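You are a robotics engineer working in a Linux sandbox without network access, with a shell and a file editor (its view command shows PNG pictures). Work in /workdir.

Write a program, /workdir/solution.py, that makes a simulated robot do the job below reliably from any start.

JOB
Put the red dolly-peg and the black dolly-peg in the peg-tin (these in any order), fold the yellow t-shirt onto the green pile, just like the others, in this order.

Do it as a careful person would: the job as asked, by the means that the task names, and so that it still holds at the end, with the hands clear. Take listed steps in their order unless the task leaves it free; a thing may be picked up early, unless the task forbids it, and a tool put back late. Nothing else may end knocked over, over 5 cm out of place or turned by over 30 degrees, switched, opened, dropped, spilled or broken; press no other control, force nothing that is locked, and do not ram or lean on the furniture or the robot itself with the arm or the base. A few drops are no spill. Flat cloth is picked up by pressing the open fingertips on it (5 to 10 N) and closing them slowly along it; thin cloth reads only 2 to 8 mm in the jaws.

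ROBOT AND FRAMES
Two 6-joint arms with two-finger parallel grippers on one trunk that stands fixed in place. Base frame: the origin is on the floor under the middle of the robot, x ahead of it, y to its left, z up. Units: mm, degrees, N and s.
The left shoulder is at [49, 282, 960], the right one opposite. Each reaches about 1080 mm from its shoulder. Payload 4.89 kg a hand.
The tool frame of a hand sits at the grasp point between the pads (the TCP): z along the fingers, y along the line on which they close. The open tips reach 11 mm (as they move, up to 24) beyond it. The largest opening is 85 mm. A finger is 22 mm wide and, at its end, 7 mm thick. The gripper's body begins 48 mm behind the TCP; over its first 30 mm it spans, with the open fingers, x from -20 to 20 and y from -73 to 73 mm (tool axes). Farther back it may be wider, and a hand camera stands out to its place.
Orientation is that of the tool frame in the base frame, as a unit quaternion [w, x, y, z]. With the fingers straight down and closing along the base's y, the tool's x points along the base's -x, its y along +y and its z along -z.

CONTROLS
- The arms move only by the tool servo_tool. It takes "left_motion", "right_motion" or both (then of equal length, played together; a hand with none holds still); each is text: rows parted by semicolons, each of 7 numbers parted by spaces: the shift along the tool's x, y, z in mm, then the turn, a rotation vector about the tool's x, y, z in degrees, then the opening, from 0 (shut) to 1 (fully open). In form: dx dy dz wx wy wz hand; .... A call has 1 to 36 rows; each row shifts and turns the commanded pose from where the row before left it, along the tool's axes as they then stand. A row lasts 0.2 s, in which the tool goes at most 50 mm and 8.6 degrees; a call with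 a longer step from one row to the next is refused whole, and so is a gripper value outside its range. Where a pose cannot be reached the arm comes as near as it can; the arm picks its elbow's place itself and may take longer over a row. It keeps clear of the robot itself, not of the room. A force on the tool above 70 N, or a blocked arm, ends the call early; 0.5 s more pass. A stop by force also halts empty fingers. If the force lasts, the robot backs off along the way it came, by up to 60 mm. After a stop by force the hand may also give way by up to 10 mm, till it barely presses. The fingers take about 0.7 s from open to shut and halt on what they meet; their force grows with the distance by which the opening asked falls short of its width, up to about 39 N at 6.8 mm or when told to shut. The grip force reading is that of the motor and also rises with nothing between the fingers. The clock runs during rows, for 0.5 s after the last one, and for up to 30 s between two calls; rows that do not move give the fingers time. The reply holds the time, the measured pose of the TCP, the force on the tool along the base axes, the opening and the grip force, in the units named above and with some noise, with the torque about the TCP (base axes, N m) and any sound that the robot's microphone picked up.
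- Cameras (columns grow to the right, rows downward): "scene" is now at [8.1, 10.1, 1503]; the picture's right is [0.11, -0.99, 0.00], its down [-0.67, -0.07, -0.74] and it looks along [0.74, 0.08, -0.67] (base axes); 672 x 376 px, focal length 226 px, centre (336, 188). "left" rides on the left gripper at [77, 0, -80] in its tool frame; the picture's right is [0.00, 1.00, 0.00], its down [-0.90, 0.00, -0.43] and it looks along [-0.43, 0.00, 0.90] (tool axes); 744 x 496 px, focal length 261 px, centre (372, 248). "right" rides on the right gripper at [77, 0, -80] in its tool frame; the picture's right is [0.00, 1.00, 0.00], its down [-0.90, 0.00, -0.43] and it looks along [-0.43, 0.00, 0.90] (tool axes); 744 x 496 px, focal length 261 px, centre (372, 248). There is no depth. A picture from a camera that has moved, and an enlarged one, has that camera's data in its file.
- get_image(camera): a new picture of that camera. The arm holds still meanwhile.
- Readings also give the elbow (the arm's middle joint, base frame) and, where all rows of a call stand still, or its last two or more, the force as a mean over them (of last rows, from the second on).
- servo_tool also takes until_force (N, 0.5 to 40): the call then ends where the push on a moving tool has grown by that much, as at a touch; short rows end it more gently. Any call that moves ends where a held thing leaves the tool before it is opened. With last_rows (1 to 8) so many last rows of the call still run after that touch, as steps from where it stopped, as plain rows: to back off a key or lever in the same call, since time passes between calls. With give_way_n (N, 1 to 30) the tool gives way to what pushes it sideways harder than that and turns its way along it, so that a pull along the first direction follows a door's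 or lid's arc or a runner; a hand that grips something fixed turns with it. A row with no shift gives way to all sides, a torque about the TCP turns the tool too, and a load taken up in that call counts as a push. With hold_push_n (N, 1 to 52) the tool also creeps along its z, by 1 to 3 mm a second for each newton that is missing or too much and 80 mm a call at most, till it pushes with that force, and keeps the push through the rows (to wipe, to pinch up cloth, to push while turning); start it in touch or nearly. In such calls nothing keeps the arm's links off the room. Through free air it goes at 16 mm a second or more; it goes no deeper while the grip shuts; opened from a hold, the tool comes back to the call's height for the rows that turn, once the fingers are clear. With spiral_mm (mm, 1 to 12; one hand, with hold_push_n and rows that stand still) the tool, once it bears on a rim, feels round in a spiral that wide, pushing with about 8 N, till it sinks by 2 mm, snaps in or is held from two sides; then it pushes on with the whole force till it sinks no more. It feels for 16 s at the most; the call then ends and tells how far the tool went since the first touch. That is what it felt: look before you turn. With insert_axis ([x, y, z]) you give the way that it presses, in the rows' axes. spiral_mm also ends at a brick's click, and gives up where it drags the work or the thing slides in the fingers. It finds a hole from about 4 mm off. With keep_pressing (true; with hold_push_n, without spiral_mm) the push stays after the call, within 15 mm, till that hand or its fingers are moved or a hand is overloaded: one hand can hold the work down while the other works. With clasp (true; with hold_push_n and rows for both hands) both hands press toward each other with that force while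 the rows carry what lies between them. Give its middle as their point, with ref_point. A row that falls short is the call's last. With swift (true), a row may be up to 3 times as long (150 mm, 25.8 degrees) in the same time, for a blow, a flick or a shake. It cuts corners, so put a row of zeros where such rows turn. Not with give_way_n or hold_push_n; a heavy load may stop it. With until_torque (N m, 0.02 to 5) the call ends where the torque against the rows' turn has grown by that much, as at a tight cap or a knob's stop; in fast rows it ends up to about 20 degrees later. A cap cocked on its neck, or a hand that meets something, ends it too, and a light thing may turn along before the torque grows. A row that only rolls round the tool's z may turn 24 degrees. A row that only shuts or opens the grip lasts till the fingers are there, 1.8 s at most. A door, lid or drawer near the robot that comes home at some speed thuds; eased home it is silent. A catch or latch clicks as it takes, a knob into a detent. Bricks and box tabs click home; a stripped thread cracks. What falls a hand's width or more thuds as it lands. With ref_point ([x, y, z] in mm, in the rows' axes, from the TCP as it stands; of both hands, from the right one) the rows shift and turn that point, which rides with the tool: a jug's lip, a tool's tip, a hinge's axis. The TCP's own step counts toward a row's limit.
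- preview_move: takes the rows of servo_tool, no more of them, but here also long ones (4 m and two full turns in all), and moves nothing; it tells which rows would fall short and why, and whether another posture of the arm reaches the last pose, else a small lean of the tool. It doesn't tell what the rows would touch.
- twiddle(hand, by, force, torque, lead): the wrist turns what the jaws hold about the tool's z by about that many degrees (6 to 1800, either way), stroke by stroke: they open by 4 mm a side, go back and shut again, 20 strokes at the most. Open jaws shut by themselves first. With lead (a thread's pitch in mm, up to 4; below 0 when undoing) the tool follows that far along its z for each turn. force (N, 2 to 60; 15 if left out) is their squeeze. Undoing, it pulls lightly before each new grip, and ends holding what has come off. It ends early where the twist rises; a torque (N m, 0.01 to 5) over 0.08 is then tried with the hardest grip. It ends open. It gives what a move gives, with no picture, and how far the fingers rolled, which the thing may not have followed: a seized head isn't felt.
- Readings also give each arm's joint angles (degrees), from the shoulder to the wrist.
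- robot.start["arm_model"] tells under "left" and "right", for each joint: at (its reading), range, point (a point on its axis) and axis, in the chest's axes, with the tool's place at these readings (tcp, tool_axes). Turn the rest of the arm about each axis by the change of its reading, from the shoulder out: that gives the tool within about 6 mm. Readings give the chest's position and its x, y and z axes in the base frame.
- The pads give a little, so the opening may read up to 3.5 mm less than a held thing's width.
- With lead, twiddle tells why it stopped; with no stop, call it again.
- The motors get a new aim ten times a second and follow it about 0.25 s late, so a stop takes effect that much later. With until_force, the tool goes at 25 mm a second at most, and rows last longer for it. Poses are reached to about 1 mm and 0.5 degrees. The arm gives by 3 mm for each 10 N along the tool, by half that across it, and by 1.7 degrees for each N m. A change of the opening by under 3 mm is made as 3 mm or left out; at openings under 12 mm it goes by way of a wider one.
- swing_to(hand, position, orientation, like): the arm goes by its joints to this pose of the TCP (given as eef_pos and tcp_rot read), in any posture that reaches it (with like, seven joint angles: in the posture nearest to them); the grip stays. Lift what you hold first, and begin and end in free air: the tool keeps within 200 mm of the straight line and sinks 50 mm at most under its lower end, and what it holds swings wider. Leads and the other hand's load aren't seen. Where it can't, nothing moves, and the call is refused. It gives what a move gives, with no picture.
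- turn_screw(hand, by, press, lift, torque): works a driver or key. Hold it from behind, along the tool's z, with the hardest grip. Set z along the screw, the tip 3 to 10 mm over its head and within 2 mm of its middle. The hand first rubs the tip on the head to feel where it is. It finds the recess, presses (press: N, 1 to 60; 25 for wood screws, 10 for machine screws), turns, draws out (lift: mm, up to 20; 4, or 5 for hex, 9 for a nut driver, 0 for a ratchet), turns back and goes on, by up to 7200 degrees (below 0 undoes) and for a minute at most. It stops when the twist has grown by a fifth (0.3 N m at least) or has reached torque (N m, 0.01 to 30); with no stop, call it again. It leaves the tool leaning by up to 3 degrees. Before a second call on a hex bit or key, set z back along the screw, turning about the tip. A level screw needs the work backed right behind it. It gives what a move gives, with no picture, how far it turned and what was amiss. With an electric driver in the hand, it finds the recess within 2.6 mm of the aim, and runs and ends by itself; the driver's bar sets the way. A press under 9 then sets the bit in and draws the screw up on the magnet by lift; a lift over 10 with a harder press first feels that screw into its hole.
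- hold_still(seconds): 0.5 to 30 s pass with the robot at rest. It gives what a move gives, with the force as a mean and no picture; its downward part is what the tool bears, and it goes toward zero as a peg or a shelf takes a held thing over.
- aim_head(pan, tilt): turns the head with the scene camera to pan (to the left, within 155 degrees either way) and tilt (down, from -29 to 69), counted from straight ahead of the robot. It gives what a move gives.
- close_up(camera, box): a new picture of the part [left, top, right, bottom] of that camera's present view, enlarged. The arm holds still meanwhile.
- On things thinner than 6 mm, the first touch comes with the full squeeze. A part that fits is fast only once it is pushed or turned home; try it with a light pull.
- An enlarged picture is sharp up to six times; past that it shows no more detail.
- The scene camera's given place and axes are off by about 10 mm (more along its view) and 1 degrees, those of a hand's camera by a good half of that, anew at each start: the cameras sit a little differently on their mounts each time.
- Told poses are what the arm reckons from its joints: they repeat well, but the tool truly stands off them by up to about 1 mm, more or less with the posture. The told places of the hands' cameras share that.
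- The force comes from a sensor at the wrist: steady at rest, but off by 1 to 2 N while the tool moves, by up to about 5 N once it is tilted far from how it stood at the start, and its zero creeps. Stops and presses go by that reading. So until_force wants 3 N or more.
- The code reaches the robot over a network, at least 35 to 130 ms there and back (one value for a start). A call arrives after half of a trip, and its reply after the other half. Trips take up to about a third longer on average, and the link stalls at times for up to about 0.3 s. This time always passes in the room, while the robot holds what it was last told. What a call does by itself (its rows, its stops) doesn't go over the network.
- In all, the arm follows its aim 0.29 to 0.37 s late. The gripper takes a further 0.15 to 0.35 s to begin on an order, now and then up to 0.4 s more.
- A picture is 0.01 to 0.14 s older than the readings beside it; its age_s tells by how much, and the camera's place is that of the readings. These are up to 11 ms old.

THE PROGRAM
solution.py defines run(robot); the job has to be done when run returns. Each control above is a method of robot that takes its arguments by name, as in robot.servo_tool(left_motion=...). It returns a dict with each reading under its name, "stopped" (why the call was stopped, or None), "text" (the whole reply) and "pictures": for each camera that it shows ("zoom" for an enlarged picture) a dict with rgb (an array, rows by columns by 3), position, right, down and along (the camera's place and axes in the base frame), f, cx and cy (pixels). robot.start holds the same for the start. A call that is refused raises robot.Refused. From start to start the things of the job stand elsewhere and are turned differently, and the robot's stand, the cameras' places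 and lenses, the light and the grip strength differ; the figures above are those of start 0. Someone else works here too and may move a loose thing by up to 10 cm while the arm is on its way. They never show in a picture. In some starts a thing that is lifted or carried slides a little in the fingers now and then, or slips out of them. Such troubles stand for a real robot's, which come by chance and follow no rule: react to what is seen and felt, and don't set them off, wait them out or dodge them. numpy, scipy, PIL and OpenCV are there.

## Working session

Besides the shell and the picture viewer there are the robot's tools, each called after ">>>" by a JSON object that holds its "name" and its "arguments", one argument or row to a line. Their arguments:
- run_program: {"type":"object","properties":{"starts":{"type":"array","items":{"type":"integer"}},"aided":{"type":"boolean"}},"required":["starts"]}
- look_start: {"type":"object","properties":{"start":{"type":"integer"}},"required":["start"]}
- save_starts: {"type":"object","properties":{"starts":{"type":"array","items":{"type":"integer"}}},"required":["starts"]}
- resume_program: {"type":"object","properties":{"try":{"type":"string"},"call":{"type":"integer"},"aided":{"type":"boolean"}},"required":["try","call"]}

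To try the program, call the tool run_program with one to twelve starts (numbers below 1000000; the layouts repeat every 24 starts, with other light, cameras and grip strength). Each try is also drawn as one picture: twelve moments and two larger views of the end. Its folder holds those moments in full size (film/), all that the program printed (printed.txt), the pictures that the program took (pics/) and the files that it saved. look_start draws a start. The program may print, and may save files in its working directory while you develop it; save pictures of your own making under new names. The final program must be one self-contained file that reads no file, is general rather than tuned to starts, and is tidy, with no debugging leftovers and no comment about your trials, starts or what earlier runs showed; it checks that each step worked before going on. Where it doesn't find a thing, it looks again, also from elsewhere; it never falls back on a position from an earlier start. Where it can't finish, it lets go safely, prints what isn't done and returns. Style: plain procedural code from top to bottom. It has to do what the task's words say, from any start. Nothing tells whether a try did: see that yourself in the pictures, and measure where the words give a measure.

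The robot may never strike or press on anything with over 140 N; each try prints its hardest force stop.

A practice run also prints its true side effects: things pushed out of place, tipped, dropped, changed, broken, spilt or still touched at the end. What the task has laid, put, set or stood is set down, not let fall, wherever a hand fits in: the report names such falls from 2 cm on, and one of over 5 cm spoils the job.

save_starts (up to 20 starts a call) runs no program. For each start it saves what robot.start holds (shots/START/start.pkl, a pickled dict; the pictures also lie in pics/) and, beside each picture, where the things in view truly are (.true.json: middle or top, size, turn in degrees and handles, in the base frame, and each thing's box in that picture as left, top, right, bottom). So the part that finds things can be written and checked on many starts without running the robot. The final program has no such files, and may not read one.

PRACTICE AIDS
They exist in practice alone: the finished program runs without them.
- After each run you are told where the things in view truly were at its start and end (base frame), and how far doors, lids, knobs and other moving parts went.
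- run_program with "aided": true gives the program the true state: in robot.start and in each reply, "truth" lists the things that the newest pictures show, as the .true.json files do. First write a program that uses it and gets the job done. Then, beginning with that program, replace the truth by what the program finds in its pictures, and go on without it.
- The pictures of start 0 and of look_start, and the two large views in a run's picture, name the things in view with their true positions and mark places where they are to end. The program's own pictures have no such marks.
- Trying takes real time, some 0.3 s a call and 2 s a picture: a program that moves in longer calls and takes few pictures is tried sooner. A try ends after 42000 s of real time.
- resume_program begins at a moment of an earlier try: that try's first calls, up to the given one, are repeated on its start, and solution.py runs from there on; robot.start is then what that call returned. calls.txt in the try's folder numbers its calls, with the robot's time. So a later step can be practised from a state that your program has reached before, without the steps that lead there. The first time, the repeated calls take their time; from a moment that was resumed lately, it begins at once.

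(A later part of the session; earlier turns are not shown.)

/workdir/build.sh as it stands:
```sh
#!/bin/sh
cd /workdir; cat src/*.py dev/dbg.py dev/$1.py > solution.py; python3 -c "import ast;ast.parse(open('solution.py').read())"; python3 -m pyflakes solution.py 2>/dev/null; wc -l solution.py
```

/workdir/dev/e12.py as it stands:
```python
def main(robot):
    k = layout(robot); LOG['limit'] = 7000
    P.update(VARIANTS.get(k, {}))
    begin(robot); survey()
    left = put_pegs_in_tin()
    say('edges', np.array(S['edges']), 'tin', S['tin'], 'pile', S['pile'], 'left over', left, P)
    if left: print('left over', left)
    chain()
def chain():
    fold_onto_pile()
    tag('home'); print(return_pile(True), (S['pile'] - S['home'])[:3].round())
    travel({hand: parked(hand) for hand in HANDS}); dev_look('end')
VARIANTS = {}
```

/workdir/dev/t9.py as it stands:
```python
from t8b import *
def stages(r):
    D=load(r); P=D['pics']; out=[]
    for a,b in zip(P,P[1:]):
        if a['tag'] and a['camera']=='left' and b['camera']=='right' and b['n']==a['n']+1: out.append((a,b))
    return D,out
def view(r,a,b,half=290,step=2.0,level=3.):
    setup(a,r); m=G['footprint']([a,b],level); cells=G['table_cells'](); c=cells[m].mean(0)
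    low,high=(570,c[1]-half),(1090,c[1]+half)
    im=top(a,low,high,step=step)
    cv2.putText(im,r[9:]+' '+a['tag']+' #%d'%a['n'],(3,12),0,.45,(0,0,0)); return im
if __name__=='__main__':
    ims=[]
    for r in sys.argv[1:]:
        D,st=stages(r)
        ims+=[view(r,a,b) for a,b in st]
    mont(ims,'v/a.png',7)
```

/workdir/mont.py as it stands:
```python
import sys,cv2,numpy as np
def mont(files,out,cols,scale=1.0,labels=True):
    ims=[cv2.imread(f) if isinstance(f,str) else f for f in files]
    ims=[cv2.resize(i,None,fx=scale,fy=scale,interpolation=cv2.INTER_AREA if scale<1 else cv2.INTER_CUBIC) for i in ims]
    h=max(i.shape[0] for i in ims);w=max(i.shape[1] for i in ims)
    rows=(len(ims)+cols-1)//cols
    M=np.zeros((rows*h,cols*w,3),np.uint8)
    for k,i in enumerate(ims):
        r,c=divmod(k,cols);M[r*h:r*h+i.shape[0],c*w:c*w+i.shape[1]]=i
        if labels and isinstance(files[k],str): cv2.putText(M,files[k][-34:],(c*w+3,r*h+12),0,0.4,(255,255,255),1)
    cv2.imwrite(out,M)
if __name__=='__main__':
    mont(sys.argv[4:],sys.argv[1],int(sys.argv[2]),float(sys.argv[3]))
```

```bash
cd /workdir && cat src/e_cloth.py
```

```text
# ---------------------------------------------------------------- handling cloth

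P = dict(opening=30.0, hem_open=33.0, hem_inset=26.0, relax=8.0, side_half=99.0, hem_half=96.0, attempts=1, check=3.0,
         side_in=9.0, side_up=32.0, sleeve_in=10.0, sleeve_up=305.0,
         pull_in=7.0, pull_open=34.0, pull_end=8.0, pull_tilt=40.0,
         top_in=8.0, top_open=30.0, top_across=69.0, top_end=13.0, top_tilt=55.0, top_back=0.0,
         grip_across=70.0, grip_gap=6.0, grip_pitch=70.0, beyond=10.0, fold_at=105.0, speed=150.0, cage_gap=-3.0, lay_height=12.0)


def tips_at(spot, height, rotation, opening):
    """The tool pose whose lowest point stands at a height, with the fingertips over a spot."""
    position = above(spot, 0.0) - tip_reach(opening) * rotation[..., 2]
    position[..., 2] = S["table"] + height - (rotation[..., 2, :] @ hand_shape(opening).T).min(-1)
    return position, rotation, opening


def carried(hand, spot, height, rotation, room=26.0):
    """A waypoint with the shut fingertips over a spot and room to open them, leant outward as far as the arm's reach asks."""
    leant = spin([*leftward(direction(outward(hand, spot))), 0], -np.arange(0.0, 84.0, 2.0)) @ rotation
    position = tips_at(spot, height, leant, room)[0]
    k = np.argmax(np.minimum(reach_left(hand, position, leant), 14.0))
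    return position[k], leant[k], 0.0


def possible(hand, pose, boxes=("pile", "tin")):
    """Whether the arm reaches a pose, with its gripper clear of the pile and the tin."""
    points = pose[0] + hand_shape(max(pose[2], 26.0)) @ pose[1].T
    return reach_left(hand, *pose[:2]) > 5 and not any(
        ((box_distance(S[box], points) < 10) & (points[:, 2] < S["table"] + S[box][5] + 1.5)).any() for box in boxes)


def ground(spot):
    """The height over the table of what lies under the cloth at a spot."""
    return S["pile"][5] + 2.0 if box_distance(S["pile"], spot) < 0 else 0.0


def stop(spot, height, turn=0.0, tilt=(0.0, 0.0)):
    """A stop on a hand's way: it has turned by some degrees there, and its fingers point aside by a vector of degrees."""
    return spot, height, turn, np.asarray(tilt)


def job(spot, closing, stops, weight=0.3, upright=False):
    """A pinch at a spot, best closing along a heading, and the stops through which it is carried."""
    return dict(spot=spot, closing=closing, stops=stops, weight=weight, upright=upright)


def stances(hand, task):
    """The ways (cost, yaw, pitch, share of the tilts) in which a hand reaches a job's spot with both fingertips level."""
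    offset, pitch = grid((-180, -35), (180, 36), 5.0).reshape(-1, 2).T
    yaw = wrap(offset + task["closing"])
    rotation = tool(yaw, pitch)
    low, high = (tips_at(task["spot"], ground(task["spot"]) + height, rotation, 30.0)[0] for height in (0.0, 70.0))
    fits = np.minimum(reach_left(hand, low, rotation), reach_left(hand, high, rotation)) > 8
    cost = (np.abs(pitch) + task["weight"] * np.abs(wrap(offset + 90, 180))
            + 0.3 * np.maximum(np.abs(posture(hand, low, rotation)[1]) - 100, 0))
    best = {}
    for k in np.argsort(cost):
        if fits[k]:
            best.setdefault((round(offset[k] / 22.5), round(pitch[k] / 15)), (cost[k], yaw[k], pitch[k]))
    shares = (1.0, 0.6, 0.2) if task["stops"][-1][3].any() else (1.0,)
    return [(way[0] + 25.0 * (1 - share), *way[1:], share) for way in best.values() for share in shares]


def route(hand, task, yaw, pitch, share):
    """A hand's way of doing a job, or None if the arm cannot go it."""
    rotation, stops = tool(yaw, pitch), task["stops"]
    pitches = np.linspace(pitch, 0.0 if task["upright"] else pitch, len(stops))
    wanted = [tool(yaw + turn, kept, share * np.linalg.norm(tilt), heading(tilt)) for (_, _, turn, tilt), kept in zip(stops, pitches)]
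    way = [carried(hand, spot, height, best) for (spot, height, _, _), best in zip(stops, wanted)]
    poses = [tips_at(task["spot"], ground(task["spot"]), rotation, 30.0)] + way
    if not all(possible(hand, pose) for pose in poses) or np.abs(np.diff([posture(hand, *pose[:2])[1] for pose in poses])).max() > 150:
        return None
    poses.append(drawn_back(hand, way[-1], 90.0, 0.0))
    return dict(spot=task["spot"], yaw=yaw, rotation=rotation, way=way, balls=[arm_balls(hand, *pose[:2]) for pose in poses],
                lean=max(np.degrees(Rotation.from_matrix(pose[1] @ best.T).magnitude()) for pose, best in zip(way, wanted)))


def plan_hands(tasks):
    """The cost and the routes of the best way in which hands do their jobs together, or (inf, None)."""
    routes = {}
    options = [[(hand, way) for way in stances(hand, task)] for hand, task in tasks.items()]
    for choice in sorted(itertools.product(*options), key=lambda choice: sum(way[0] for _, way in choice))[:4000]:
        for hand, way in choice:
            if (hand, way) not in routes:
                routes[hand, way] = route(hand, tasks[hand], *way[1:])
        plan = {option[0]: routes[option] for option in choice}
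        if all(plan.values()) and (len(plan) == 1 or arms_gap(*(plan[hand]["balls"] for hand in HANDS)) > 18):
            return sum(way[0] + 0.3 * plan[hand]["lean"] + 0.1 * np.linalg.norm(plan[hand]["spot"] - arm_base(hand)[:2])
                       for hand, way in choice), plan
    return np.inf, None


def cheapest(plans):
    return min(plans, key=lambda pair: pair[0], default=(np.inf, None))


def plan_jobs(*jobs):
    """Share one or two jobs between the hands in the best way."""
    return cheapest(plan_hands(dict(zip(hands, jobs))) for hands in (HANDS, HANDS[::-1]))


def holds_cloth(hand):
    return S["aim"][hand][2] < 1 and grip_width(hand) > 0.9


def held_spot(hand):
    position, rotation = S["aim"][hand][:2]
    return position + 22.0 * rotation[:, 2]


def through(*steps):
    return {hand: [step[hand] for step in steps] for hand in steps[0]}


def pinch(plan, opening, thickness=0.0, least=2.4):
    """Press the open fingertips on the cloth and close them along it, anew and wider where a hand gets too little."""
    def poses(height, width):
        return {hand: tips_at(plan[hand]["spot"], ground(plan[hand]["spot"]) + thickness + height, plan[hand]["rotation"], width)
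                for hand in hands}

    hands = list(plan)
    travel({**{hand: parked(hand) for hand in HANDS}, **poses(70.0, opening)})
    for wide in (opening, opening + 10.0):
        rows = path(poses(9.0, wide), 130.0)
        steps = [poses(height, wide) for height in (4.0, 1.0, -0.5)]
        steps += [poses(0.2 if k % 2 == 0 else -0.5, width) for k, width in enumerate((0.8 * wide, 0.6 * wide, 13.0, 0, 0, 0, 0))]
        play({hand: rows[hand] + [step[hand] for step in steps] for hand in hands})
        hands = [hand for hand in hands if not holds_cloth(hand) or grip_width(hand) < least]
        if not hands or wide > opening:
            break
        play(through(poses(3.0, wide), poses(9.0, wide + 10.0), poses(9.0, wide + 10.0)))
    weak = [hand for hand in plan if holds_cloth(hand) and S["reply"][hand + "_finger_force"] < 15]
    if weak:
        play({hand: [(*S["aim"][hand][:2], width) for width in (max(grip_width(hand), 3.5) + 2.0, 0.0)] for hand in weak})
    return all(holds_cloth(hand) for hand in plan)


def drawn_back(hand, pose, distance, opening):
    """A pose with the fingers open and drawn back out of the cloth, within the arm's reach."""
    position = pose[0] - distance * unit(pose[1][:, 2] - 0.3 * UP)
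    position[:2] -= np.clip(6.0 - posture(hand, position, pose[1])[0], 0, 40) * direction(outward(hand, position))
    return position, pose[1], opening


def let_go(rows, opening=28.0):
    """Play rows for the hands, then open the fingers and draw them back; tell whether that went as meant."""
    stopped = play({hand: rows[hand] + [drawn_back(hand, rows[hand][-1], distance, opening) for distance in (0.0, 12.0, 40.0, 70.0)]
                    for hand in rows})
    if stopped:
        set_down()
    return not stopped


def set_down():
    """Lay down whatever cloth the hands still hold: in place if it is low, else drawn out over the free table by one hand."""
    holding = [hand for hand in HANDS if holds_cloth(hand)]
    if holding and held_spot(holding[0])[2] > S["table"] + 140:
        hand, other = holding[0], OTHER[holding[0]]
        set_opening({other: 40.0})
        move({other: [(place(other) + [*-60 * direction(outward(other, place(other))), 40], None, None), parked(other)]}, 400.0)
        upright = tool(outward(hand, place(hand)))
        middle, way = np.array([S["edges"][0] + 170, work_middle() + 50]), np.array([0.0, SIDE[hand]])
        move({hand: [carried(hand, middle + along * way, height, upright)
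                     for along, height in ((-120, 480.0), (-120, 400.0), (60, 170.0), (240, 20.0))]})
    elif holding:
        move({hand: carried(hand, held_spot(hand)[:2], ground(held_spot(hand)) + 15.0, S["aim"][hand][1]) for hand in holding})
    set_opening({hand: max(S["aim"][hand][2], 34.0) for hand in HANDS})


def carry(plan, opening, thickness=0.0, speed=170.0):
    """Pinch, go the planned routes and let go; tell whether that went as planned."""
    if not (plan and pinch(plan, opening, thickness, 0.0)):
        set_down()
        return False
    return let_go(path({hand: plan[hand]["way"] for hand in plan}, speed))


# ---------------------------------------------------------------- spreading the shirt

def work_middle():
    """The y at which the shirt is spread and folded."""
    return float(np.clip(S["pile"][1] + 410.0, 0.0, 150.0))


def drag_near(seen):
    """Draw the whole shirt over the table to where both hands reach it."""
    shift = np.array([S["edges"][0] + 170, work_middle()]) - seen["middle"]
    depth = value_at(seen["inside"], seen["spots"])
    spots = seen["spots"][(depth >= min(18, depth.max())) & (np.abs(box_distance(S["pile"], seen["spots"])) > 20)]
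    closing = heading(far_tips(seen, 0.0)[0][1]) + 90
    for lead in (0.0, 0.25, 0.5, 1.0) if len(seen["spots"]) * CELL ** 2 < 50000 else (1.0, 0.5, 0.0):
        spot = spots[np.linalg.norm(spots - seen["middle"] - lead * shift, axis=1).argmin()]
        height = 14.0 + (S["pile"][5] + 20) * (box_distance(S["pile"], np.linspace(spot, spot + shift, 12)).min() < 50)
        plan = plan_jobs(job(spot, closing, [stop(spot, height), stop(spot + shift, height)]))[1]
        if plan:
            return carry(plan, 45.0, 3.0)
    raise GiveUp("the shirt lies out of reach")


def plan_hold(tips, inset, by_hem, swapped=False):
    """Plan to pinch two tips of the shirt and to lift it up between the hands, which face the robot side by side."""
    plans = []
    for left, right in (tips, tips[::-1]):
        spots = dict(left=left[0] - inset * left[1], right=right[0] - inset * right[1])
        start, span = (spots["left"] + spots["right"]) / 2, spots["left"] - spots["right"]
        turn, apart = wrap(90 - heading(span)), np.linalg.norm(span) - 4
        if abs(turn) > 115 or (swapped and turn > -45):
            continue
        shift = np.array([S["edges"][0] + 130, work_middle()]) - start
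        tasks = {}
        for hand, tip in zip(HANDS, (left, right)):
            stops = [stop(start + share * shift + SIDE[hand] * apart / 2 * direction(heading(span) + share * turn),
                          55 + 415 * share, share * turn) for share in (0.0, 0.25, 0.5, 0.75, 1.0)]
            tasks[hand] = job(spots[hand], heading(tip[1]) if by_hem else heading(span) + 90, stops, upright=True)
        plans.append(plan_hands(tasks))
    return cheapest(plans)


def both(middle, height, apart, line):
    """Waypoints that hold the shirt out along a heading (from the right hand to the left), each hand turned with it."""
    ways = {}
    for hand in HANDS:
        spot = middle + SIDE[hand] * apart / 2 * direction(line)
        ways[hand] = carried(hand, spot, height, tool(np.clip(line + S["twist"][hand], *outward(hand, spot) + np.array([-145, 145]))))
    return ways


def hold_up(plan):
    """Lift the pinched shirt between the hands and pull it taut; return how far apart they are, or None if it slips."""
    if move({hand: plan[hand]["way"] for hand in HANDS}, speed=300.0) or not all(map(holds_cloth, HANDS)):
        return None
    S["twist"] = {hand: heading(-S["aim"][hand][1][:, 0]) - 90 for hand in HANDS}
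    middle = (held_spot("left") + held_spot("right"))[:2] / 2
    apart = np.linalg.norm(held_spot("left") - held_spot("right"))
    play(through(*[both(middle, 470.0, wide, 90.0) for wide in np.arange(apart + 10, max(apart + 20, 540.0), 10.0)]), until_force=3.2)
    return np.linalg.norm(held_spot("left") - held_spot("right")) - P["relax"] if all(map(holds_cloth, HANDS)) else None


def laying_way(end, way, apart, length):
    """Waypoints that lower the held shirt till it touches and draw it out along a heading, to end at a spot."""
    ahead, line = direction(way), wrap(way, 180) + 90
    stops = [(length + 25, length + 25), (length - 5, length - 10)]
    stops += [(share * length, 6 + share * (length - 16)) for share in (0.75, 0.5, 0.25, 0.1, 0.0)]
    middle = (held_spot("left") + held_spot("right"))[:2] / 2
    turning = [both(middle + share * (end - stops[0][0] * ahead - middle), 470.0, apart, 90 + share * (line - 90))
               for share in ((0.33, 0.67) if abs(line - 90) > 35 else ())]
    return through(*turning, *[both(end - behind * ahead, height, apart, line) for behind, height in stops])


def plan_laying(apart, length, ways, outline, margin, square):
    """Where the hands end and their heading on the way there, so that an outline (behind, aside) lies free and in reach."""
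    near, _, left = S["edges"]
    ends = grid((near + 10, max(S["pile"][1] + 140, -200)), (1100.0, left - 100), 10.0).reshape(-1, 1, 2)
    choices = []
    for way in ways:
        ahead, across = direction(way), direction(wrap(way, 180) + 90)
        points = ends - outline[:, :1] * ahead + outline[:, 1:] * across
        room = np.min([box_distance(S["pile"], points) - 15, box_distance(S["tin"], points) - 15,
                       points[..., 0] - near - margin, left - 10 - points[..., 1]], 0).min(1)
        far = np.max([np.linalg.norm(ends[:, 0] - back * ahead + SIDE[hand] * apart / 2 * across - arm_base(hand)[:2], axis=1)
                      for hand in HANDS for back in (0.0, length + 25)], 0)
        if square:
            cost = far + 6.0 * abs(wrap(way, 180)) - 8 * np.minimum(room, 0) + np.abs(ends[:, 0, 1] - work_middle())
        else:
            cost = far + 0.5 * abs(wrap(way, 180)) - 3 * np.minimum(room, 0) + 20 * np.maximum(far - 1058, 0)
        choices += [(cost[k], ends[k, 0], way) for k in np.argsort(cost)[:40]]
    for _, end, way in sorted(choices, key=lambda choice: choice[0]):
        poses = laying_way(end, way, apart, length)
        if (all(possible(hand, pose) for hand in HANDS for pose in poses[hand])
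                and arms_gap(*([arm_balls(hand, *pose[:2]) for pose in poses[hand]] for hand in HANDS)) > 18):
            return end, way
    return None


def lay_out(apart, by_hem):
    """Lay the held shirt out; return where the hands ended and their heading, or None.

    Hanging by its hem with its front to the robot, it is laid face down. With its back to the robot it is laid sideways,
    so that the hands can change corners."""
    length, print_shows = hanging_shirt()
    ways, margin = np.arange(-30.0, 31.0, 7.5), np.clip(415.0 - length, 10.0, 30.0)
    half = [(behind, max(apart / 2 + 25, 200) if behind < 100 else 200) for behind in np.linspace(-15, length, 7)]
    if by_hem and print_shows:
        ways, margin = ways + 180, 14.0
        half = [(-15, 160), (100, 160), (210, 185), (255, 215), (295, 225), (320, 205), (345, 175), (370, 140), (388, 95), (405, 52)]
    elif by_hem:
        ways, margin, half = [-89.0], 25.0, [(behind, 160) for behind in (-12, 200, length)]
    outline = np.array([(behind, aside * k) for behind, aside in half for k in (-1, 0, 1)])
    plan = plan_laying(apart, length, ways, outline, margin, by_hem and print_shows)
    say('lay', plan, apart, length, print_shows)
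    if plan is None:
        set_down()
        return None
    rows = path(laying_way(*plan, apart, length), 230.0)
    for hand in HANDS if by_hem else ():
        position, rotation, _ = rows[hand][-1]
        rows[hand] += [(position - drop * UP, rotation, width) for drop, width in ((4, 0), (6, 0), (6.7, 16), (6, 28), (6.7, 34))]
    return plan if let_go(rows, 34.0 if by_hem else 28.0) else None


def next_hold(seen, held, laid, rounds):
    """The name of the next hold and the two tips that it takes, after a hold that was laid out or after none."""
    flaw, *hem = find_hem(seen)
    say('flaw', flaw)
    if flaw < 5.0 and (held == "sleeves" or (held == "hem" and abs(laid[1]) < 120)):
        return "hem", hem
    if flaw < 8.5:
        return "sleeves", sleeve_ends(seen, hem[0][0], hem[1][0])
    if held == "hem":
        return "sleeves", sleeve_ends(seen, laid[0], laid[0] + leftward(direction(laid[1])))
    if held and rounds % 4 != 3:
        return "sleeves", trailing_tips(seen, direction(laid[1]))
    return "tips", far_tips(seen, 70.0 * bool(held))


def spread_shirt():
    """Lift the shirt by two tips, by its sleeves and by its hem in turn, till it lies flat; return what is seen and its lie."""
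    held, laid, tries = None, None, 0
    for rounds in range(20):
        seen = look_at_shirt(laid and laid[0][1] - 200 * direction(laid[1])[1])
        lie, misfit = fit_shirt(seen)
        say('fit', lie, misfit, unevenness(seen, lie), len(seen["print"]))
        if (misfit < min(2.2 + 0.5 * tries, 3.5) and unevenness(seen, lie) < min(11 + 2 * tries, 16)
                and len(seen["print"]) < 60 and abs(wrap(lie[2])) < 45):
            return seen, lie
        step, tips = next_hold(seen, held, laid, rounds)
        by_hem = step == "hem"
        cost, plan = plan_hold(tips, P["hem_inset"] if by_hem else 20.0, by_hem, by_hem and held == "hem")
        for inset in () if by_hem or not held else (40.0, 65.0):
            plan = plan or plan_hold(tips, inset, False)[1]
        tag(step); say('cost', cost, np.array([tip[0] for tip in tips]), plan and {h: (r['spot'].round().tolist(), round(r['yaw']), round(r['lean'])) for h, r in plan.items()})
        astray = np.linalg.norm(seen["middle"] - (S["edges"][0] + 170, work_middle()))
        if (plan is None and astray > 70) or (not held and cost > 215 and astray > 150):
            drag_near(seen)
            held = laid = None
            continue
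        for turn in (30.0, -30.0, 60.0, -60.0, 90.0):
            if plan is None:
                step, by_hem, plan = "tips", False, plan_hold(far_tips(seen, turn), 20.0, False)[1]
        apart = hold_up(plan) if plan and pinch(plan, P["hem_open"] if by_hem else 32.0) else None
        if apart is None:
            set_down()
        laid = apart and lay_out(apart, by_hem)
        held = laid and step
        tries += by_hem
    raise GiveUp("the shirt could not be spread out")
```

```bash
cd /workdir && cat src/f_pile.py
```

```text
# ---------------------------------------------------------------- sliding and turning the pile

def look_at_pile(covered=False):
    """Find the pile anew from above; where it is covered, the shirt on it counts as a part of it."""
    def pixels(picture):
        green = morph(colours(picture)["green"] | (covered & cloth_pixels(picture)), cv2.MORPH_CLOSE, 2)
        return ndimage.binary_fill_holes(green)

    pile = S["pile"].copy()
    for middle in pile[1] + np.array([0.0, 200.0, -200.0]):
        mask = footprint(look_down(middle), pile[5] - 4.0, pixels)
        if mask is not None and mask.sum() * CELL ** 2 > 0.8 * pile[3] * pile[4]:
            middle, length, width, turn = rectangle(outline_of(mask))
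            turn = wrap(turn - pile[2], 180 if length > width + 20 else 90)
            if covered:
                offset = np.clip(to_shirt([*pile[:3], 0.0], middle), -25, 25), np.clip(turn, -8, 8)
                offset = S.setdefault("cover", offset)
                pile[2] += turn - offset[1]
                pile[:2] = to_table([*middle, pile[2], 0.0], -offset[0])
            else:
                pile[:5] = *middle, pile[2] + turn, length, width
            S["pile"] = pile
            S.setdefault("home", pile)
            say('pile', pile, [(t['centre'], t['yaw']) for t in LOG['truth'] or [] if 'folded' in t['name']])
            return pile
    raise GiveUp("the pile was not found")


def push_pile(shift, turn):
    """Push the pile with two fingertips low on one of its sides, as nearly by a shift and a turn as that side allows."""
    pile = S["pile"]
    turn = np.clip(turn, -np.linalg.norm(shift) / 6, np.linalg.norm(shift) / 6)
    quarters = round(wrap(heading(shift) - pile[2] - turn / 2) / 90)
    inward = pile[2] + 90 * quarters
    slant = np.clip(wrap(heading(shift) - inward - turn / 2), -26.0, 26.0)
    way = direction(inward + turn / 2 + slant)
    depth, side = pile[3:5][::-1 if quarters % 2 else 1] / 2
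    aside = np.clip(-depth * np.tan(np.radians(slant)) - depth ** 2 * np.radians(turn) / (shift @ way), 62 - side, side - 62)
    stations = [(0.0, 28.0, 110.0), (0.0, 28.0, 4.0)] + [(share, 0.0, 4.0) for share in (0.0, 0.25, 0.5, 0.75, 1.0)]
    stations += [(1.0, 26.0, 8.0), (1.0, 30.0, 110.0)]
    for part, pitch, hand, flip in itertools.product((1.0, 0.5, 0.25), (22.0, 10.0, 0.0), HANDS[::-1], (1, -1)):
        poses = []
        for share, gap, height in stations:
            facing = direction(inward + part * share * turn)
            spot = pile[:2] + part * share * (shift @ way) * way - (depth + 4.0 + gap) * facing + aside * leftward(facing)
            poses.append(tips_at(spot, height, tool(heading(flip * facing), flip * pitch), FULL_OPENING))
        if all(possible(hand, pose, ["tin"]) for pose in poses):
            say('push', part, hand, pitch, flip, shift, turn, slant, aside)
            travel({hand: poses[0], OTHER[hand]: parked(OTHER[hand])})
            move({hand: poses[1:]}, speed=130.0)
            S["pile"] = pile + part * np.array([*(shift @ way) * way, turn, 0, 0, 0])
            return True
    return False


def twisting_way(hand, inward, stroke, pitch, flip):
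    """Waypoints on which shut fingertips push low on one side of the pile, near its corner, and go round with it."""
    pile = S["pile"]
    depth, side = pile[3:5][::-1 if round((inward - pile[2]) / 90) % 2 else 1] / 2
    stations = [(0.0, 26.0, 100.0), (0.0, 26.0, 4.0)] + [(share, 0.0, 4.0) for share in np.linspace(0.0, 1.0, 9)]
    way = []
    for share, gap, height in stations + [(1.0, 24.0, 8.0), (1.0, 28.0, 100.0)]:
        facing = direction(inward + share * (stroke + 3.0 * np.sign(stroke)))
        spot = pile[:2] - (depth + 11.0 + P["cage_gap"] + gap) * facing - np.sign(stroke) * (side - 35.0) * leftward(facing)
        way.append(carried(hand, spot, height, tool(heading(flip * facing), flip * pitch), 0.0))
        fingers = way[-1][1][:, 2]
        if not possible(hand, way[-1], ["tin"]) or fingers[:2] @ facing < 0.08 or fingers[2] > -0.8:
            return None
    return way if np.abs(np.diff([posture(hand, *pose[:2])[1] for pose in way])).max() < 90 else None


def turn_pile(turn):
    """Twist the pile on the spot between both hands, by as much of a turn as the arms allow in one stroke."""
    pile = S["pile"]
    strokes = [stroke for stroke in (turn, *range(-120, 121, 10)) if abs(stroke) <= 120 and abs(wrap(turn - stroke)) < abs(turn) - 5]
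    for stroke in sorted(strokes, key=lambda stroke: abs(wrap(turn - stroke))):
        for inward in pile[2] + np.arange(0.0, 360.0, 90.0):
            options = [[way for pitch in (20.0, 10.0) for flip in (1, -1)
                        for way in [twisting_way(hand, inward + 90 * (1 - SIDE[hand]), stroke, pitch, flip)] if way] for hand in HANDS]
            for ways in itertools.product(*options):
                if arms_gap(*([arm_balls(hand, *pose[:2]) for pose in way] for hand, way in zip(HANDS, ways))) > 55:
                    say('cage', turn, stroke, wrap(inward), [round(np.degrees(np.arccos(-w[k][1][2, 2]))) for w in ways for k in (2, -3)])
                    travel({hand: way[0] for hand, way in zip(HANDS, ways)})
                    move({hand: way[1:] for hand, way in zip(HANDS, ways)}, speed=130.0)
                    S["pile"] = pile + np.array([0, 0, stroke, 0, 0, 0])
                    return True
    return False


def slide_pile(goal, tolerance, covered=False):
    """Slide the pile to a goal (x, y, heading); tell whether it stands there."""
    for pushes in range(6):
        pile = look_at_pile(covered)
        if np.linalg.norm(goal[:2] - pile[:2]) < tolerance:
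            return True
        if pushes == 5 or not push_pile(goal[:2] - pile[:2], wrap(goal[2] - pile[2])):
            return False


def face_pile(goal, covered=False):
    """Turn the pile till its collars point along a heading; tell whether they do."""
    for strokes in range(7):
        turn = wrap(goal - S["pile"][2])
        if abs(turn) < 8.0:
            return True
        if strokes == 6 or not turn_pile(turn):
            return False
        look_at_pile(covered)


def make_room():
    """Slide the pile aside if it stands where the shirt is to be spread."""
    pile, y = S["pile"], max(-435.0, S["edges"][1] + 135)
    if pile[1] > y + 35:
        slide_pile(np.array([min(pile[0], S["edges"][0] + 190), y, pile[2]]), 35.0)


def fetch_pile(y):
    """Slide the pile to a y near the table's edge, where both hands reach it, and turn its collars to the robot."""
    slide_pile(np.array([S["edges"][0] + 150, y, S["pile"][2]]), 25.0)
    if not face_pile(180.0) and abs(wrap(S["pile"][2] - 180.0)) > 20:
        raise GiveUp("the pile could not be turned")


def return_pile(covered):
    """Turn and slide the pile back to how it stood; tell whether it stands so."""
    home = S.get("home", S["pile"])
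    look_at_pile(covered)
    if abs(wrap(home[2] - S["pile"][2])) > 15:
        face_pile(home[2], covered)
    slide_pile(home, 20.0, covered)
    return np.linalg.norm(S["pile"][:2] - home[:2]) < 45 and abs(wrap(S["pile"][2] - home[2])) < 25
```

```bash
cd /workdir && python3 - <<'E'
s=open('dev/e12.py').read()
s=s.replace("VARIANTS = {}","""VARIANTS = {3: {}, 4: dict(pull_end=2.0), 8: dict(pull_end=14.0), 10: dict(top_end=8.0), 11: dict(top_end=18.0), 12: dict(top_tilt=40.0),
            14: dict(top_tilt=65.0), 15: dict(grip_across=66.0, beyond=0.0), 17: dict(grip_across=74.0, beyond=25.0), 18: dict(top_in=12.0, top_open=36.0),
            20: {}, 22: dict(top_back=40.0)}""")
open('dev/e12.py','w').write(s)
E
./build.sh e12 && python3 -c "import ast;ast.parse(open('solution.py').read())" && tail -5 solution.py
```

```text
1786 solution.py
    tag('home'); print(return_pile(True), (S['pile'] - S['home'])[:3].round())
    travel({hand: parked(hand) for hand in HANDS}); dev_look('end')
VARIANTS = {3: {}, 4: dict(pull_end=2.0), 8: dict(pull_end=14.0), 10: dict(top_end=8.0), 11: dict(top_end=18.0), 12: dict(top_tilt=40.0),
            14: dict(top_tilt=65.0), 15: dict(grip_across=66.0, beyond=0.0), 17: dict(grip_across=74.0, beyond=25.0), 18: dict(top_in=12.0, top_open=36.0),
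            20: {}, 22: dict(top_back=40.0)}
```

>>> {"name": "run_program", "arguments": {
  "starts": [3,4,8,10,11,12,14,15,17,18,20,22],
  "aided": true
}}

```text
start 3: the program ran to its end; ended at 428 s after 230 calls; force stops 0; side effects: none; picture: runs/016_start3/film.png
truly, at the start (base frame, mm): red dolly-peg middle [721.0, 126.0, 748.0], turned -114.0 degrees; peg tin top [1072.0, -287.0, 744.0], turned -92.0 degrees; black dolly-peg middle [830.0, 236.0, 748.0], turned 10.0 degrees; yellow harvest t-shirt middle [795.0, 479.0, 766.0], its own corners (two of the hem, then the upper outer ends) [[812.0, 472.0, 741.0], [778.0, 529.0, 741.0], [756.0, 565.0, 745.0], [861.0, 406.0, 741.0]], the middle of its top edge [793.0, 594.0, 741.0], 24% lying open; folded harvest t-shirt middle [778.0, -295.0, 771.0], turned -95.0 degrees; folded harvest t-shirt middle [776.0, -296.0, 750.0], turned -98.0 degrees
truly, at the end (base frame, mm): red dolly-peg middle [1096.0, -303.0, 752.0], turned -110.0 degrees; peg tin top [1072.0, -287.0, 744.0], turned -92.0 degrees; black dolly-peg middle [1082.0, -275.0, 752.0], turned -114.0 degrees; yellow harvest t-shirt middle [715.0, -300.0, 793.0], its own corners (two of the hem, then the upper outer ends) [[814.0, -271.0, 791.0], [806.0, -325.0, 800.0], [713.0, -349.0, 790.0], [708.0, -242.0, 790.0]], the middle of its top edge [820.0, -309.0, 787.0], 26% lying open
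packet 135 [164. 185.] 4; on pile [-107. -131.] [93. 84.] 5
True [-13.   1. 361.]
real 6299

start 4: the program ran to its end; ended at 416 s after 210 calls; force stops 0; side effects: none; picture: runs/016_start4/film.png
truly, at the start (base frame, mm): red dolly-peg middle [839.0, 117.0, 748.0], turned 92.0 degrees; peg tin top [1008.0, -269.0, 744.0], turned -89.0 degrees; black dolly-peg middle [794.0, -55.0, 748.0], turned -159.0 degrees; yellow harvest t-shirt middle [794.0, 374.0, 766.0], its own corners (two of the hem, then the upper outer ends) [[811.0, 366.0, 741.0], [782.0, 426.0, 741.0], [763.0, 464.0, 745.0], [854.0, 296.0, 741.0]], the middle of its top edge [802.0, 489.0, 741.0], 24% lying open; folded harvest t-shirt middle [795.0, -330.0, 771.0], turned -91.0 degrees; folded harvest t-shirt middle [793.0, -329.0, 750.0], turned -94.0 degrees
truly, at the end (base frame, mm): red dolly-peg middle [1030.0, -280.0, 752.0], turned 82.0 degrees; peg tin top [1008.0, -269.0, 744.0], turned -89.0 degrees; black dolly-peg middle [1009.0, -264.0, 752.0], turned 85.0 degrees; yellow harvest t-shirt middle [772.0, -321.0, 795.0], its own corners (two of the hem, then the upper outer ends) [[864.0, -279.0, 790.0], [854.0, -343.0, 798.0], [771.0, -386.0, 791.0], [789.0, -286.0, 789.0]], the middle of its top edge [885.0, -329.0, 783.0], 29% lying open
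packet 172 [192. 182.] 0; on pile [ -97. -111.] [ 96. 119.] -3
True [ -9.   7. 363.]
real 6463

start 8: the program ran to its end; ended at 381 s after 200 calls; force stops 0; side effects: none; picture: runs/016_start8/film.png
truly, at the start (base frame, mm): red dolly-peg middle [761.0, 11.0, 748.0], turned -7.0 degrees; peg tin top [1021.0, -360.0, 744.0], turned -118.0 degrees; black dolly-peg middle [756.0, -79.0, 748.0], turned -66.0 degrees; yellow harvest t-shirt middle [780.0, 279.0, 766.0], its own corners (two of the hem, then the upper outer ends) [[799.0, 274.0, 741.0], [758.0, 327.0, 741.0], [732.0, 360.0, 745.0], [854.0, 213.0, 741.0]], the middle of its top edge [766.0, 393.0, 741.0], 24% lying open
truly, at the end (base frame, mm): red dolly-peg middle [1026.0, -371.0, 752.0], turned 48.0 degrees; peg tin top [1021.0, -360.0, 744.0], turned -118.0 degrees; black dolly-peg middle [1018.0, -355.0, 752.0], turned -133.0 degrees; yellow harvest t-shirt middle [721.0, -428.0, 792.0], its own corners (two of the hem, then the upper outer ends) [[813.0, -379.0, 790.0], [810.0, -434.0, 797.0], [728.0, -475.0, 796.0], [717.0, -378.0, 791.0]], the middle of its top edge [828.0, -432.0, 784.0], 27% lying open
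packet 135 [161. 187.] 0; on pile [ -98. -129.] [96. 88.] 1
True [ -4.  -1. 362.]
real 6375

start 10: the program ran to its end; ended at 430 s after 214 calls; force stops 0; side effects: none; picture: runs/016_start10/film.png
truly, at the start (base frame, mm): red dolly-peg middle [708.0, 195.0, 748.0], turned 50.0 degrees; peg tin top [1075.0, -369.0, 744.0], turned -120.0 degrees; black dolly-peg middle [697.0, -20.0, 748.0], turned 132.0 degrees; yellow harvest t-shirt middle [888.0, 307.0, 766.0], its own corners (two of the hem, then the upper outer ends) [[905.0, 300.0, 741.0], [874.0, 359.0, 741.0], [853.0, 396.0, 745.0], [951.0, 231.0, 741.0]], the middle of its top edge [892.0, 422.0, 741.0], 24% lying open; folded harvest t-shirt middle [784.0, -365.0, 771.0], turned -120.0 degrees; folded harvest t-shirt middle [782.0, -357.0, 750.0], turned -122.0 degrees
truly, at the end (base frame, mm): red dolly-peg middle [1076.0, -390.0, 752.0], turned 32.0 degrees; peg tin top [1075.0, -369.0, 744.0], turned -120.0 degrees; black dolly-peg middle [1082.0, -366.0, 752.0], turned -148.0 degrees; yellow harvest t-shirt middle [726.0, -338.0, 787.0], its own corners (two of the hem, then the upper outer ends) [[836.0, -374.0, 793.0], [799.0, -420.0, 795.0], [702.0, -388.0, 791.0], [726.0, -244.0, 783.0]], the middle of its top edge [801.0, -392.0, 797.0], 27% lying open
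packet 142 [167. 188.] 3; on pile [-103. -133.] [94. 76.] 1
True [ 9. -5.  2.]
real 6770

start 11: the program ran to its end; ended at 414 s after 209 calls; force stops 0; side effects: none; picture: runs/016_start11/film.png
truly, at the start (base frame, mm): red dolly-peg middle [716.0, 57.0, 748.0], turned 123.0 degrees; peg tin top [1030.0, -445.0, 744.0], turned -123.0 degrees; black dolly-peg middle [650.0, -22.0, 748.0], turned 82.0 degrees; yellow harvest t-shirt middle [851.0, 279.0, 766.0], its own corners (two of the hem, then the upper outer ends) [[866.0, 268.0, 741.0], [849.0, 333.0, 741.0], [838.0, 373.0, 745.0], [893.0, 190.0, 741.0]], the middle of its top edge [882.0, 390.0, 741.0], 24% lying open; folded harvest t-shirt middle [761.0, -395.0, 771.0], turned -88.0 degrees; folded harvest t-shirt middle [760.0, -391.0, 750.0], turned -91.0 degrees
truly, at the end (base frame, mm): red dolly-peg middle [1034.0, -458.0, 752.0], turned 52.0 degrees; peg tin top [1030.0, -445.0, 744.0], turned -123.0 degrees; yellow harvest t-shirt middle [718.0, -398.0, 793.0], its own corners (two of the hem, then the upper outer ends) [[802.0, -381.0, 796.0], [811.0, -412.0, 795.0], [740.0, -446.0, 791.0], [700.0, -353.0, 790.0]], the middle of its top edge [828.0, -390.0, 783.0], 29% lying open
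packet 130 [147. 193.] 2; on pile [-105. -124.] [100.  90.] 0
True [  1.   0. 359.]
real 6640

start 12: the program ran to its end; ended at 372 s after 206 calls; force stops 0; side effects: black dolly-peg was let fall 2 cm into its place; picture: runs/016_start12/film.png
truly, at the start (base frame, mm): red dolly-peg middle [891.0, 74.0, 748.0], turned -39.0 degrees; peg tin top [1106.0, -352.0, 744.0], turned -68.0 degrees; black dolly-peg middle [784.0, 13.0, 748.0], turned 32.0 degrees; yellow harvest t-shirt middle [869.0, 300.0, 766.0], its own corners (two of the hem, then the upper outer ends) [[886.0, 292.0, 741.0], [857.0, 352.0, 741.0], [838.0, 390.0, 745.0], [929.0, 222.0, 741.0]], the middle of its top edge [878.0, 415.0, 741.0], 24% lying open; folded harvest t-shirt middle [825.0, -400.0, 771.0], turned -72.0 degrees
truly, at the end (base frame, mm): red dolly-peg middle [1115.0, -334.0, 752.0], turned -56.0 degrees; peg tin top [1101.0, -354.0, 744.0], turned -68.0 degrees; black dolly-peg middle [1097.0, -363.0, 752.0], turned -65.0 degrees; yellow harvest t-shirt middle [766.0, -413.0, 794.0], its own corners (two of the hem, then the upper outer ends) [[858.0, -373.0, 805.0], [871.0, -421.0, 789.0], [771.0, -466.0, 790.0], [755.0, -357.0, 791.0]], the middle of its top edge [871.0, -408.0, 791.0], 27% lying open
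packet 135 [161. 181.] 2; on pile [ -96. -126.] [95. 87.] 1
True [ -19.   -3. -366.]
real 6075

start 14: the program ran to its end; ended at 408 s after 210 calls; force stops 0; side effects: none; picture: runs/016_start14/film.png
truly, at the start (base frame, mm): red dolly-peg middle [680.0, -19.0, 748.0], turned 44.0 degrees; peg tin top [1071.0, -335.0, 744.0], turned -117.0 degrees; black dolly-peg middle [874.0, 99.0, 748.0], turned 173.0 degrees; yellow harvest t-shirt middle [846.0, 325.0, 766.0], its own corners (two of the hem, then the upper outer ends) [[865.0, 322.0, 741.0], [818.0, 370.0, 741.0], [789.0, 400.0, 745.0], [927.0, 269.0, 741.0]], the middle of its top edge [819.0, 436.0, 741.0], 24% lying open; folded harvest t-shirt middle [810.0, -376.0, 771.0], turned -81.0 degrees; folded harvest t-shirt middle [810.0, -367.0, 750.0], turned -84.0 degrees
truly, at the end (base frame, mm): red dolly-peg middle [1080.0, -358.0, 752.0], turned -130.0 degrees; peg tin top [1071.0, -335.0, 744.0], turned -117.0 degrees; black dolly-peg middle [1055.0, -344.0, 752.0], turned -132.0 degrees; yellow harvest t-shirt middle [799.0, -369.0, 795.0], its own corners (two of the hem, then the upper outer ends) [[879.0, -336.0, 799.0], [884.0, -372.0, 792.0], [832.0, -425.0, 791.0], [763.0, -288.0, 785.0]], the middle of its top edge [913.0, -345.0, 781.0], 29% lying open
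packet 164 [191. 182.] 1; on pile [ -97. -104.] [ 99. 120.] -3
True [ -1.   2. 362.]
real 6552

start 15: the program ran to its end; ended at 347 s after 190 calls; force stops 0; side effects: none; picture: runs/016_start15/film.png
truly, at the start (base frame, mm): red dolly-peg middle [748.0, -10.0, 748.0], turned 164.0 degrees; peg tin top [1037.0, -271.0, 744.0], turned -92.0 degrees; black dolly-peg middle [759.0, 87.0, 748.0], turned 16.0 degrees; yellow harvest t-shirt middle [759.0, 292.0, 766.0], its own corners (two of the hem, then the upper outer ends) [[776.0, 282.0, 741.0], [752.0, 345.0, 741.0], [737.0, 384.0, 745.0], [812.0, 208.0, 741.0]], the middle of its top edge [779.0, 405.0, 741.0], 24% lying open
truly, at the end (base frame, mm): red dolly-peg middle [1053.0, -264.0, 752.0], turned 102.0 degrees; peg tin top [1037.0, -271.0, 744.0], turned -92.0 degrees; black dolly-peg middle [1041.0, -282.0, 753.0], turned -79.0 degrees; yellow harvest t-shirt middle [761.0, -402.0, 795.0], its own corners (two of the hem, then the upper outer ends) [[849.0, -400.0, 795.0], [831.0, -440.0, 797.0], [746.0, -466.0, 791.0], [796.0, -370.0, 794.0]], the middle of its top edge [869.0, -447.0, 780.0], 30% lying open
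packet 176 [201. 185.] -2; on pile [ -98. -108.] [102. 122.] -2
True [-17.   5.   0.]
real 5923

start 17: the program ran to its end; ended at 389 s after 204 calls; force stops 0; side effects: none; picture: runs/016_start17/film.png
truly, at the start (base frame, mm): red dolly-peg middle [694.0, -8.0, 748.0], turned -104.0 degrees; peg tin top [1087.0, -439.0, 744.0], turned -123.0 degrees; black dolly-peg middle [815.0, -27.0, 748.0], turned 138.0 degrees; yellow harvest t-shirt middle [846.0, 209.0, 766.0], its own corners (two of the hem, then the upper outer ends) [[862.0, 200.0, 741.0], [837.0, 261.0, 741.0], [821.0, 300.0, 745.0], [901.0, 126.0, 741.0]], the middle of its top edge [862.0, 323.0, 741.0], 24% lying open
truly, at the end (base frame, mm): red dolly-peg middle [1098.0, -446.0, 752.0], turned 44.0 degrees; peg tin top [1087.0, -439.0, 744.0], turned -123.0 degrees; black dolly-peg middle [1108.0, -472.0, 752.0], turned 59.0 degrees; yellow harvest t-shirt middle [724.0, -437.0, 794.0], its own corners (two of the hem, then the upper outer ends) [[840.0, -427.0, 798.0], [822.0, -480.0, 801.0], [733.0, -484.0, 791.0], [666.0, -350.0, 793.0]], the middle of its top edge [824.0, -461.0, 796.0], 28% lying open
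packet 142 [172. 189.] 5; on pile [-109. -137.] [91. 86.] 2
True [-19.   4.  -5.]
real 6223

start 18: the program ran to its end; ended at 385 s after 191 calls; force stops 0; side effects: pw pile was pushed out of place; picture: runs/016_start18/film.png
truly, at the start (base frame, mm): red dolly-peg middle [755.0, -223.0, 748.0], turned -153.0 degrees; peg tin top [1066.0, -349.0, 744.0], turned -73.0 degrees; black dolly-peg middle [713.0, 108.0, 748.0], turned -172.0 degrees; yellow harvest t-shirt middle [835.0, 294.0, 766.0], its own corners (two of the hem, then the upper outer ends) [[854.0, 293.0, 741.0], [806.0, 339.0, 741.0], [775.0, 367.0, 745.0], [919.0, 241.0, 741.0]], the middle of its top edge [804.0, 405.0, 741.0], 24% lying open; folded harvest t-shirt middle [760.0, -511.0, 771.0], turned -88.0 degrees; folded harvest t-shirt middle [759.0, -507.0, 750.0], turned -91.0 degrees
truly, at the end (base frame, mm): red dolly-peg middle [1083.0, -331.0, 752.0], turned 119.0 degrees; peg tin top [1066.0, -349.0, 744.0], turned -73.0 degrees; black dolly-peg middle [1075.0, -358.0, 752.0], turned 126.0 degrees; yellow harvest t-shirt middle [779.0, -253.0, 793.0], its own corners (two of the hem, then the upper outer ends) [[697.0, -281.0, 795.0], [693.0, -242.0, 796.0], [758.0, -188.0, 791.0], [767.0, -301.0, 790.0]], the middle of its top edge [671.0, -259.0, 783.0], 28% lying open; folded harvest t-shirt middle [736.0, -264.0, 771.0], turned 88.0 degrees; folded harvest t-shirt middle [735.0, -263.0, 750.0], turned 88.0 degrees
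packet 128 [153. 183.] 6; ne 922, in look_down
    return [take(hand) for hand in HANDS]
            ~~~~^^^^^^
  File "solution.py", line 275, in take
    picture = dict(robot.get_image(camera=camera)["pictures"][camera], camera=camera)
                   ~~~~~~~~~~~~~~~^^^^^^^^^^^^^^^
  File "solution.py", line 1729, in call
    if time.time() - LOG['t0'] > LOG['limit']: raise TimeoutError('dev time limit')
                                               ^^^^^^^^^^^^^^^^^^^^^^^^^^^^^^^^^^^^
TimeoutError: dev time limit

real 7001

start 20: the program ran to its end; ended at 396 s after 201 calls; force stops 0; side effects: none; picture: runs/016_start20/film.png
truly, at the start (base frame, mm): red dolly-peg middle [713.0, 171.0, 748.0], turned 180.0 degrees; black dolly-peg middle [671.0, 297.0, 748.0], turned 160.0 degrees; yellow harvest t-shirt middle [786.0, 458.0, 766.0], its own corners (two of the hem, then the upper outer ends) [[804.0, 458.0, 741.0], [753.0, 500.0, 741.0], [719.0, 526.0, 745.0], [873.0, 412.0, 741.0]], the middle of its top edge [745.0, 566.0, 741.0], 24% lying open; folded harvest t-shirt middle [846.0, -184.0, 771.0], turned -106.0 degrees; folded harvest t-shirt middle [844.0, -181.0, 750.0], turned -109.0 degrees
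truly, at the end (base frame, mm): red dolly-peg middle [1070.0, -260.0, 752.0], turned -107.0 degrees; peg tin top [1069.0, -255.0, 744.0], turned -92.0 degrees; black dolly-peg middle [1106.0, -282.0, 752.0], turned -94.0 degrees; yellow harvest t-shirt middle [789.0, -175.0, 794.0], its own corners (two of the hem, then the upper outer ends) [[892.0, -144.0, 794.0], [877.0, -220.0, 800.0], [788.0, -229.0, 795.0], [749.0, -77.0, 789.0]], the middle of its top edge [895.0, -195.0, 792.0], 29% lying open
packet 135 [138. 197.] 1; on pile [-106. -127.] [103.  86.] 0
True [-11.  -1.   2.]
real 6142

start 22: the program ran to its end; ended at 462 s after 223 calls; force stops 0; side effects: pw pile was pushed out of place; picture: runs/016_start22/film.png
truly, at the start (base frame, mm): red dolly-peg middle [847.0, 186.0, 748.0], turned 1.0 degrees; peg tin top [1074.0, -191.0, 744.0], turned -95.0 degrees; black dolly-peg middle [707.0, 216.0, 748.0], turned 19.0 degrees; yellow harvest t-shirt middle [848.0, 424.0, 766.0], its own corners (two of the hem, then the upper outer ends) [[864.0, 414.0, 741.0], [840.0, 476.0, 741.0], [825.0, 516.0, 745.0], [900.0, 340.0, 741.0]], the middle of its top edge [867.0, 537.0, 741.0], 24% lying open
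truly, at the end (base frame, mm): red dolly-peg middle [1086.0, -198.0, 752.0], turned 65.0 degrees; peg tin top [1069.0, -187.0, 744.0], turned -93.0 degrees; black dolly-peg middle [1080.0, -175.0, 752.0], turned 63.0 degrees; yellow harvest t-shirt middle [762.0, -266.0, 797.0], its own corners (two of the hem, then the upper outer ends) [[868.0, -259.0, 792.0], [855.0, -289.0, 797.0], [777.0, -311.0, 791.0], [741.0, -194.0, 801.0]], the middle of its top edge [865.0, -269.0, 794.0], 26% lying open; folded harvest t-shirt middle [799.0, -269.0, 771.0], turned -100.0 degrees; folded harvest t-shirt middle [802.0, -271.0, 750.0], turned -102.0 degrees; peg-tin middle [1069.0, -187.0, 760.0], turned -93.0 degrees
packet 122 [163. 178.] 6; on pile [-112. -122.] [ 93. 100.] 9
 File "solution.py", line 212, in move
    return play(path(ways, speed), **options)
  File "solution.py", line 161, in play
    reply = note(S["robot"].servo_tool(**texts, **swift, **options))
                 ~~~~~~~~~~~~~~~~~~~~~^^^^^^^^^^^^^^^^^^^^^^^^^^^^^
  File "solution.py", line 1729, in call
    if time.time() - LOG['t0'] > LOG['limit']: raise TimeoutError('dev time limit')
                                               ^^^^^^^^^^^^^^^^^^^^^^^^^^^^^^^^^^^^
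TimeoutError: dev time limit

real 7000
```

```bash
cd /workdir; cat dev/t18.py; cat dev/tools.py; cat dev/t19.py
```

```text
from t9 import *
ims=[]; tags=sys.argv[2].split(',')
for r in runs(int(sys.argv[1])):
    D,st=stages(r)
    for a,b in [s for s in st if s[0]['tag'] in tags]: ims.append(view(r,a,b,step=1.7))
mont(ims,'v/a.png',5)
import pickle,numpy as np,cv2,sys,glob,os
sys.path.insert(0,'/workdir')
from mont import mont
def load(d):
    D=pickle.load(open(f'/workdir/runs/{d}/pics.pkl','rb'))
    for p in D['pics']: p['rgb']=np.ascontiguousarray(cv2.imdecode(p['png'],1)[...,::-1])
    return D
def bgr(p,label=None):
    im=np.ascontiguousarray((p['rgb'] if isinstance(p,dict) else p)[...,::-1])
    if label is None and isinstance(p,dict): label='%d %s'%(p['n'],p['tag'])
    if label: cv2.putText(im,label,(4,22),0,.7,(0,0,0),4);cv2.putText(im,label,(4,22),0,.7,(255,255,255),1)
    return im
def runs(n):
    return sorted([os.path.basename(d) for d in glob.glob('/workdir/runs/%03d_*'%n)],key=lambda s:int(s.split('start')[1].split('_')[0]))
from t12 import *
def hmap(r,a,b,level,base):
    setup(a,r); seen=G['describe']([a,b],level,base); c=(seen['spots'].max(0)+seen['spots'].min(0))/2
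    cells=G['grid'](c-140,c+139.9,1.0); h=G['value_at'](seen['height'],cells)[::-1,::-1]
    im=cv2.applyColorMap(np.clip(h*255/50,0,255).astype(np.uint8),cv2.COLORMAP_TURBO)
    H=G['value_at'](seen['height'],seen['spots'][G['value_at'](seen['inside'],seen['spots'])>8])
    t=[t for t in b['truth'] or [] if 'yellow' in t['name']]
    cv2.putText(im,'%s %s'%(r[9:],np.percentile(H,(10,50,90,99)).round().astype(int))+(' T%d'%(t[0]['top_z']-740-base) if t else ''),(3,12),0,.45,(255,255,255)); return im
if __name__=='__main__':
  ims=[]
  for r in sys.argv[1:]:
    D,st=stages(r)
    for tg,base in (('half',0.),('transfer',42.)):
        s=[s for s in st if s[0]['tag']==tg]
        if s: ims.append(hmap(r,*s[-1],12.,base))
  mont(ims,'v/a.png',6)
```

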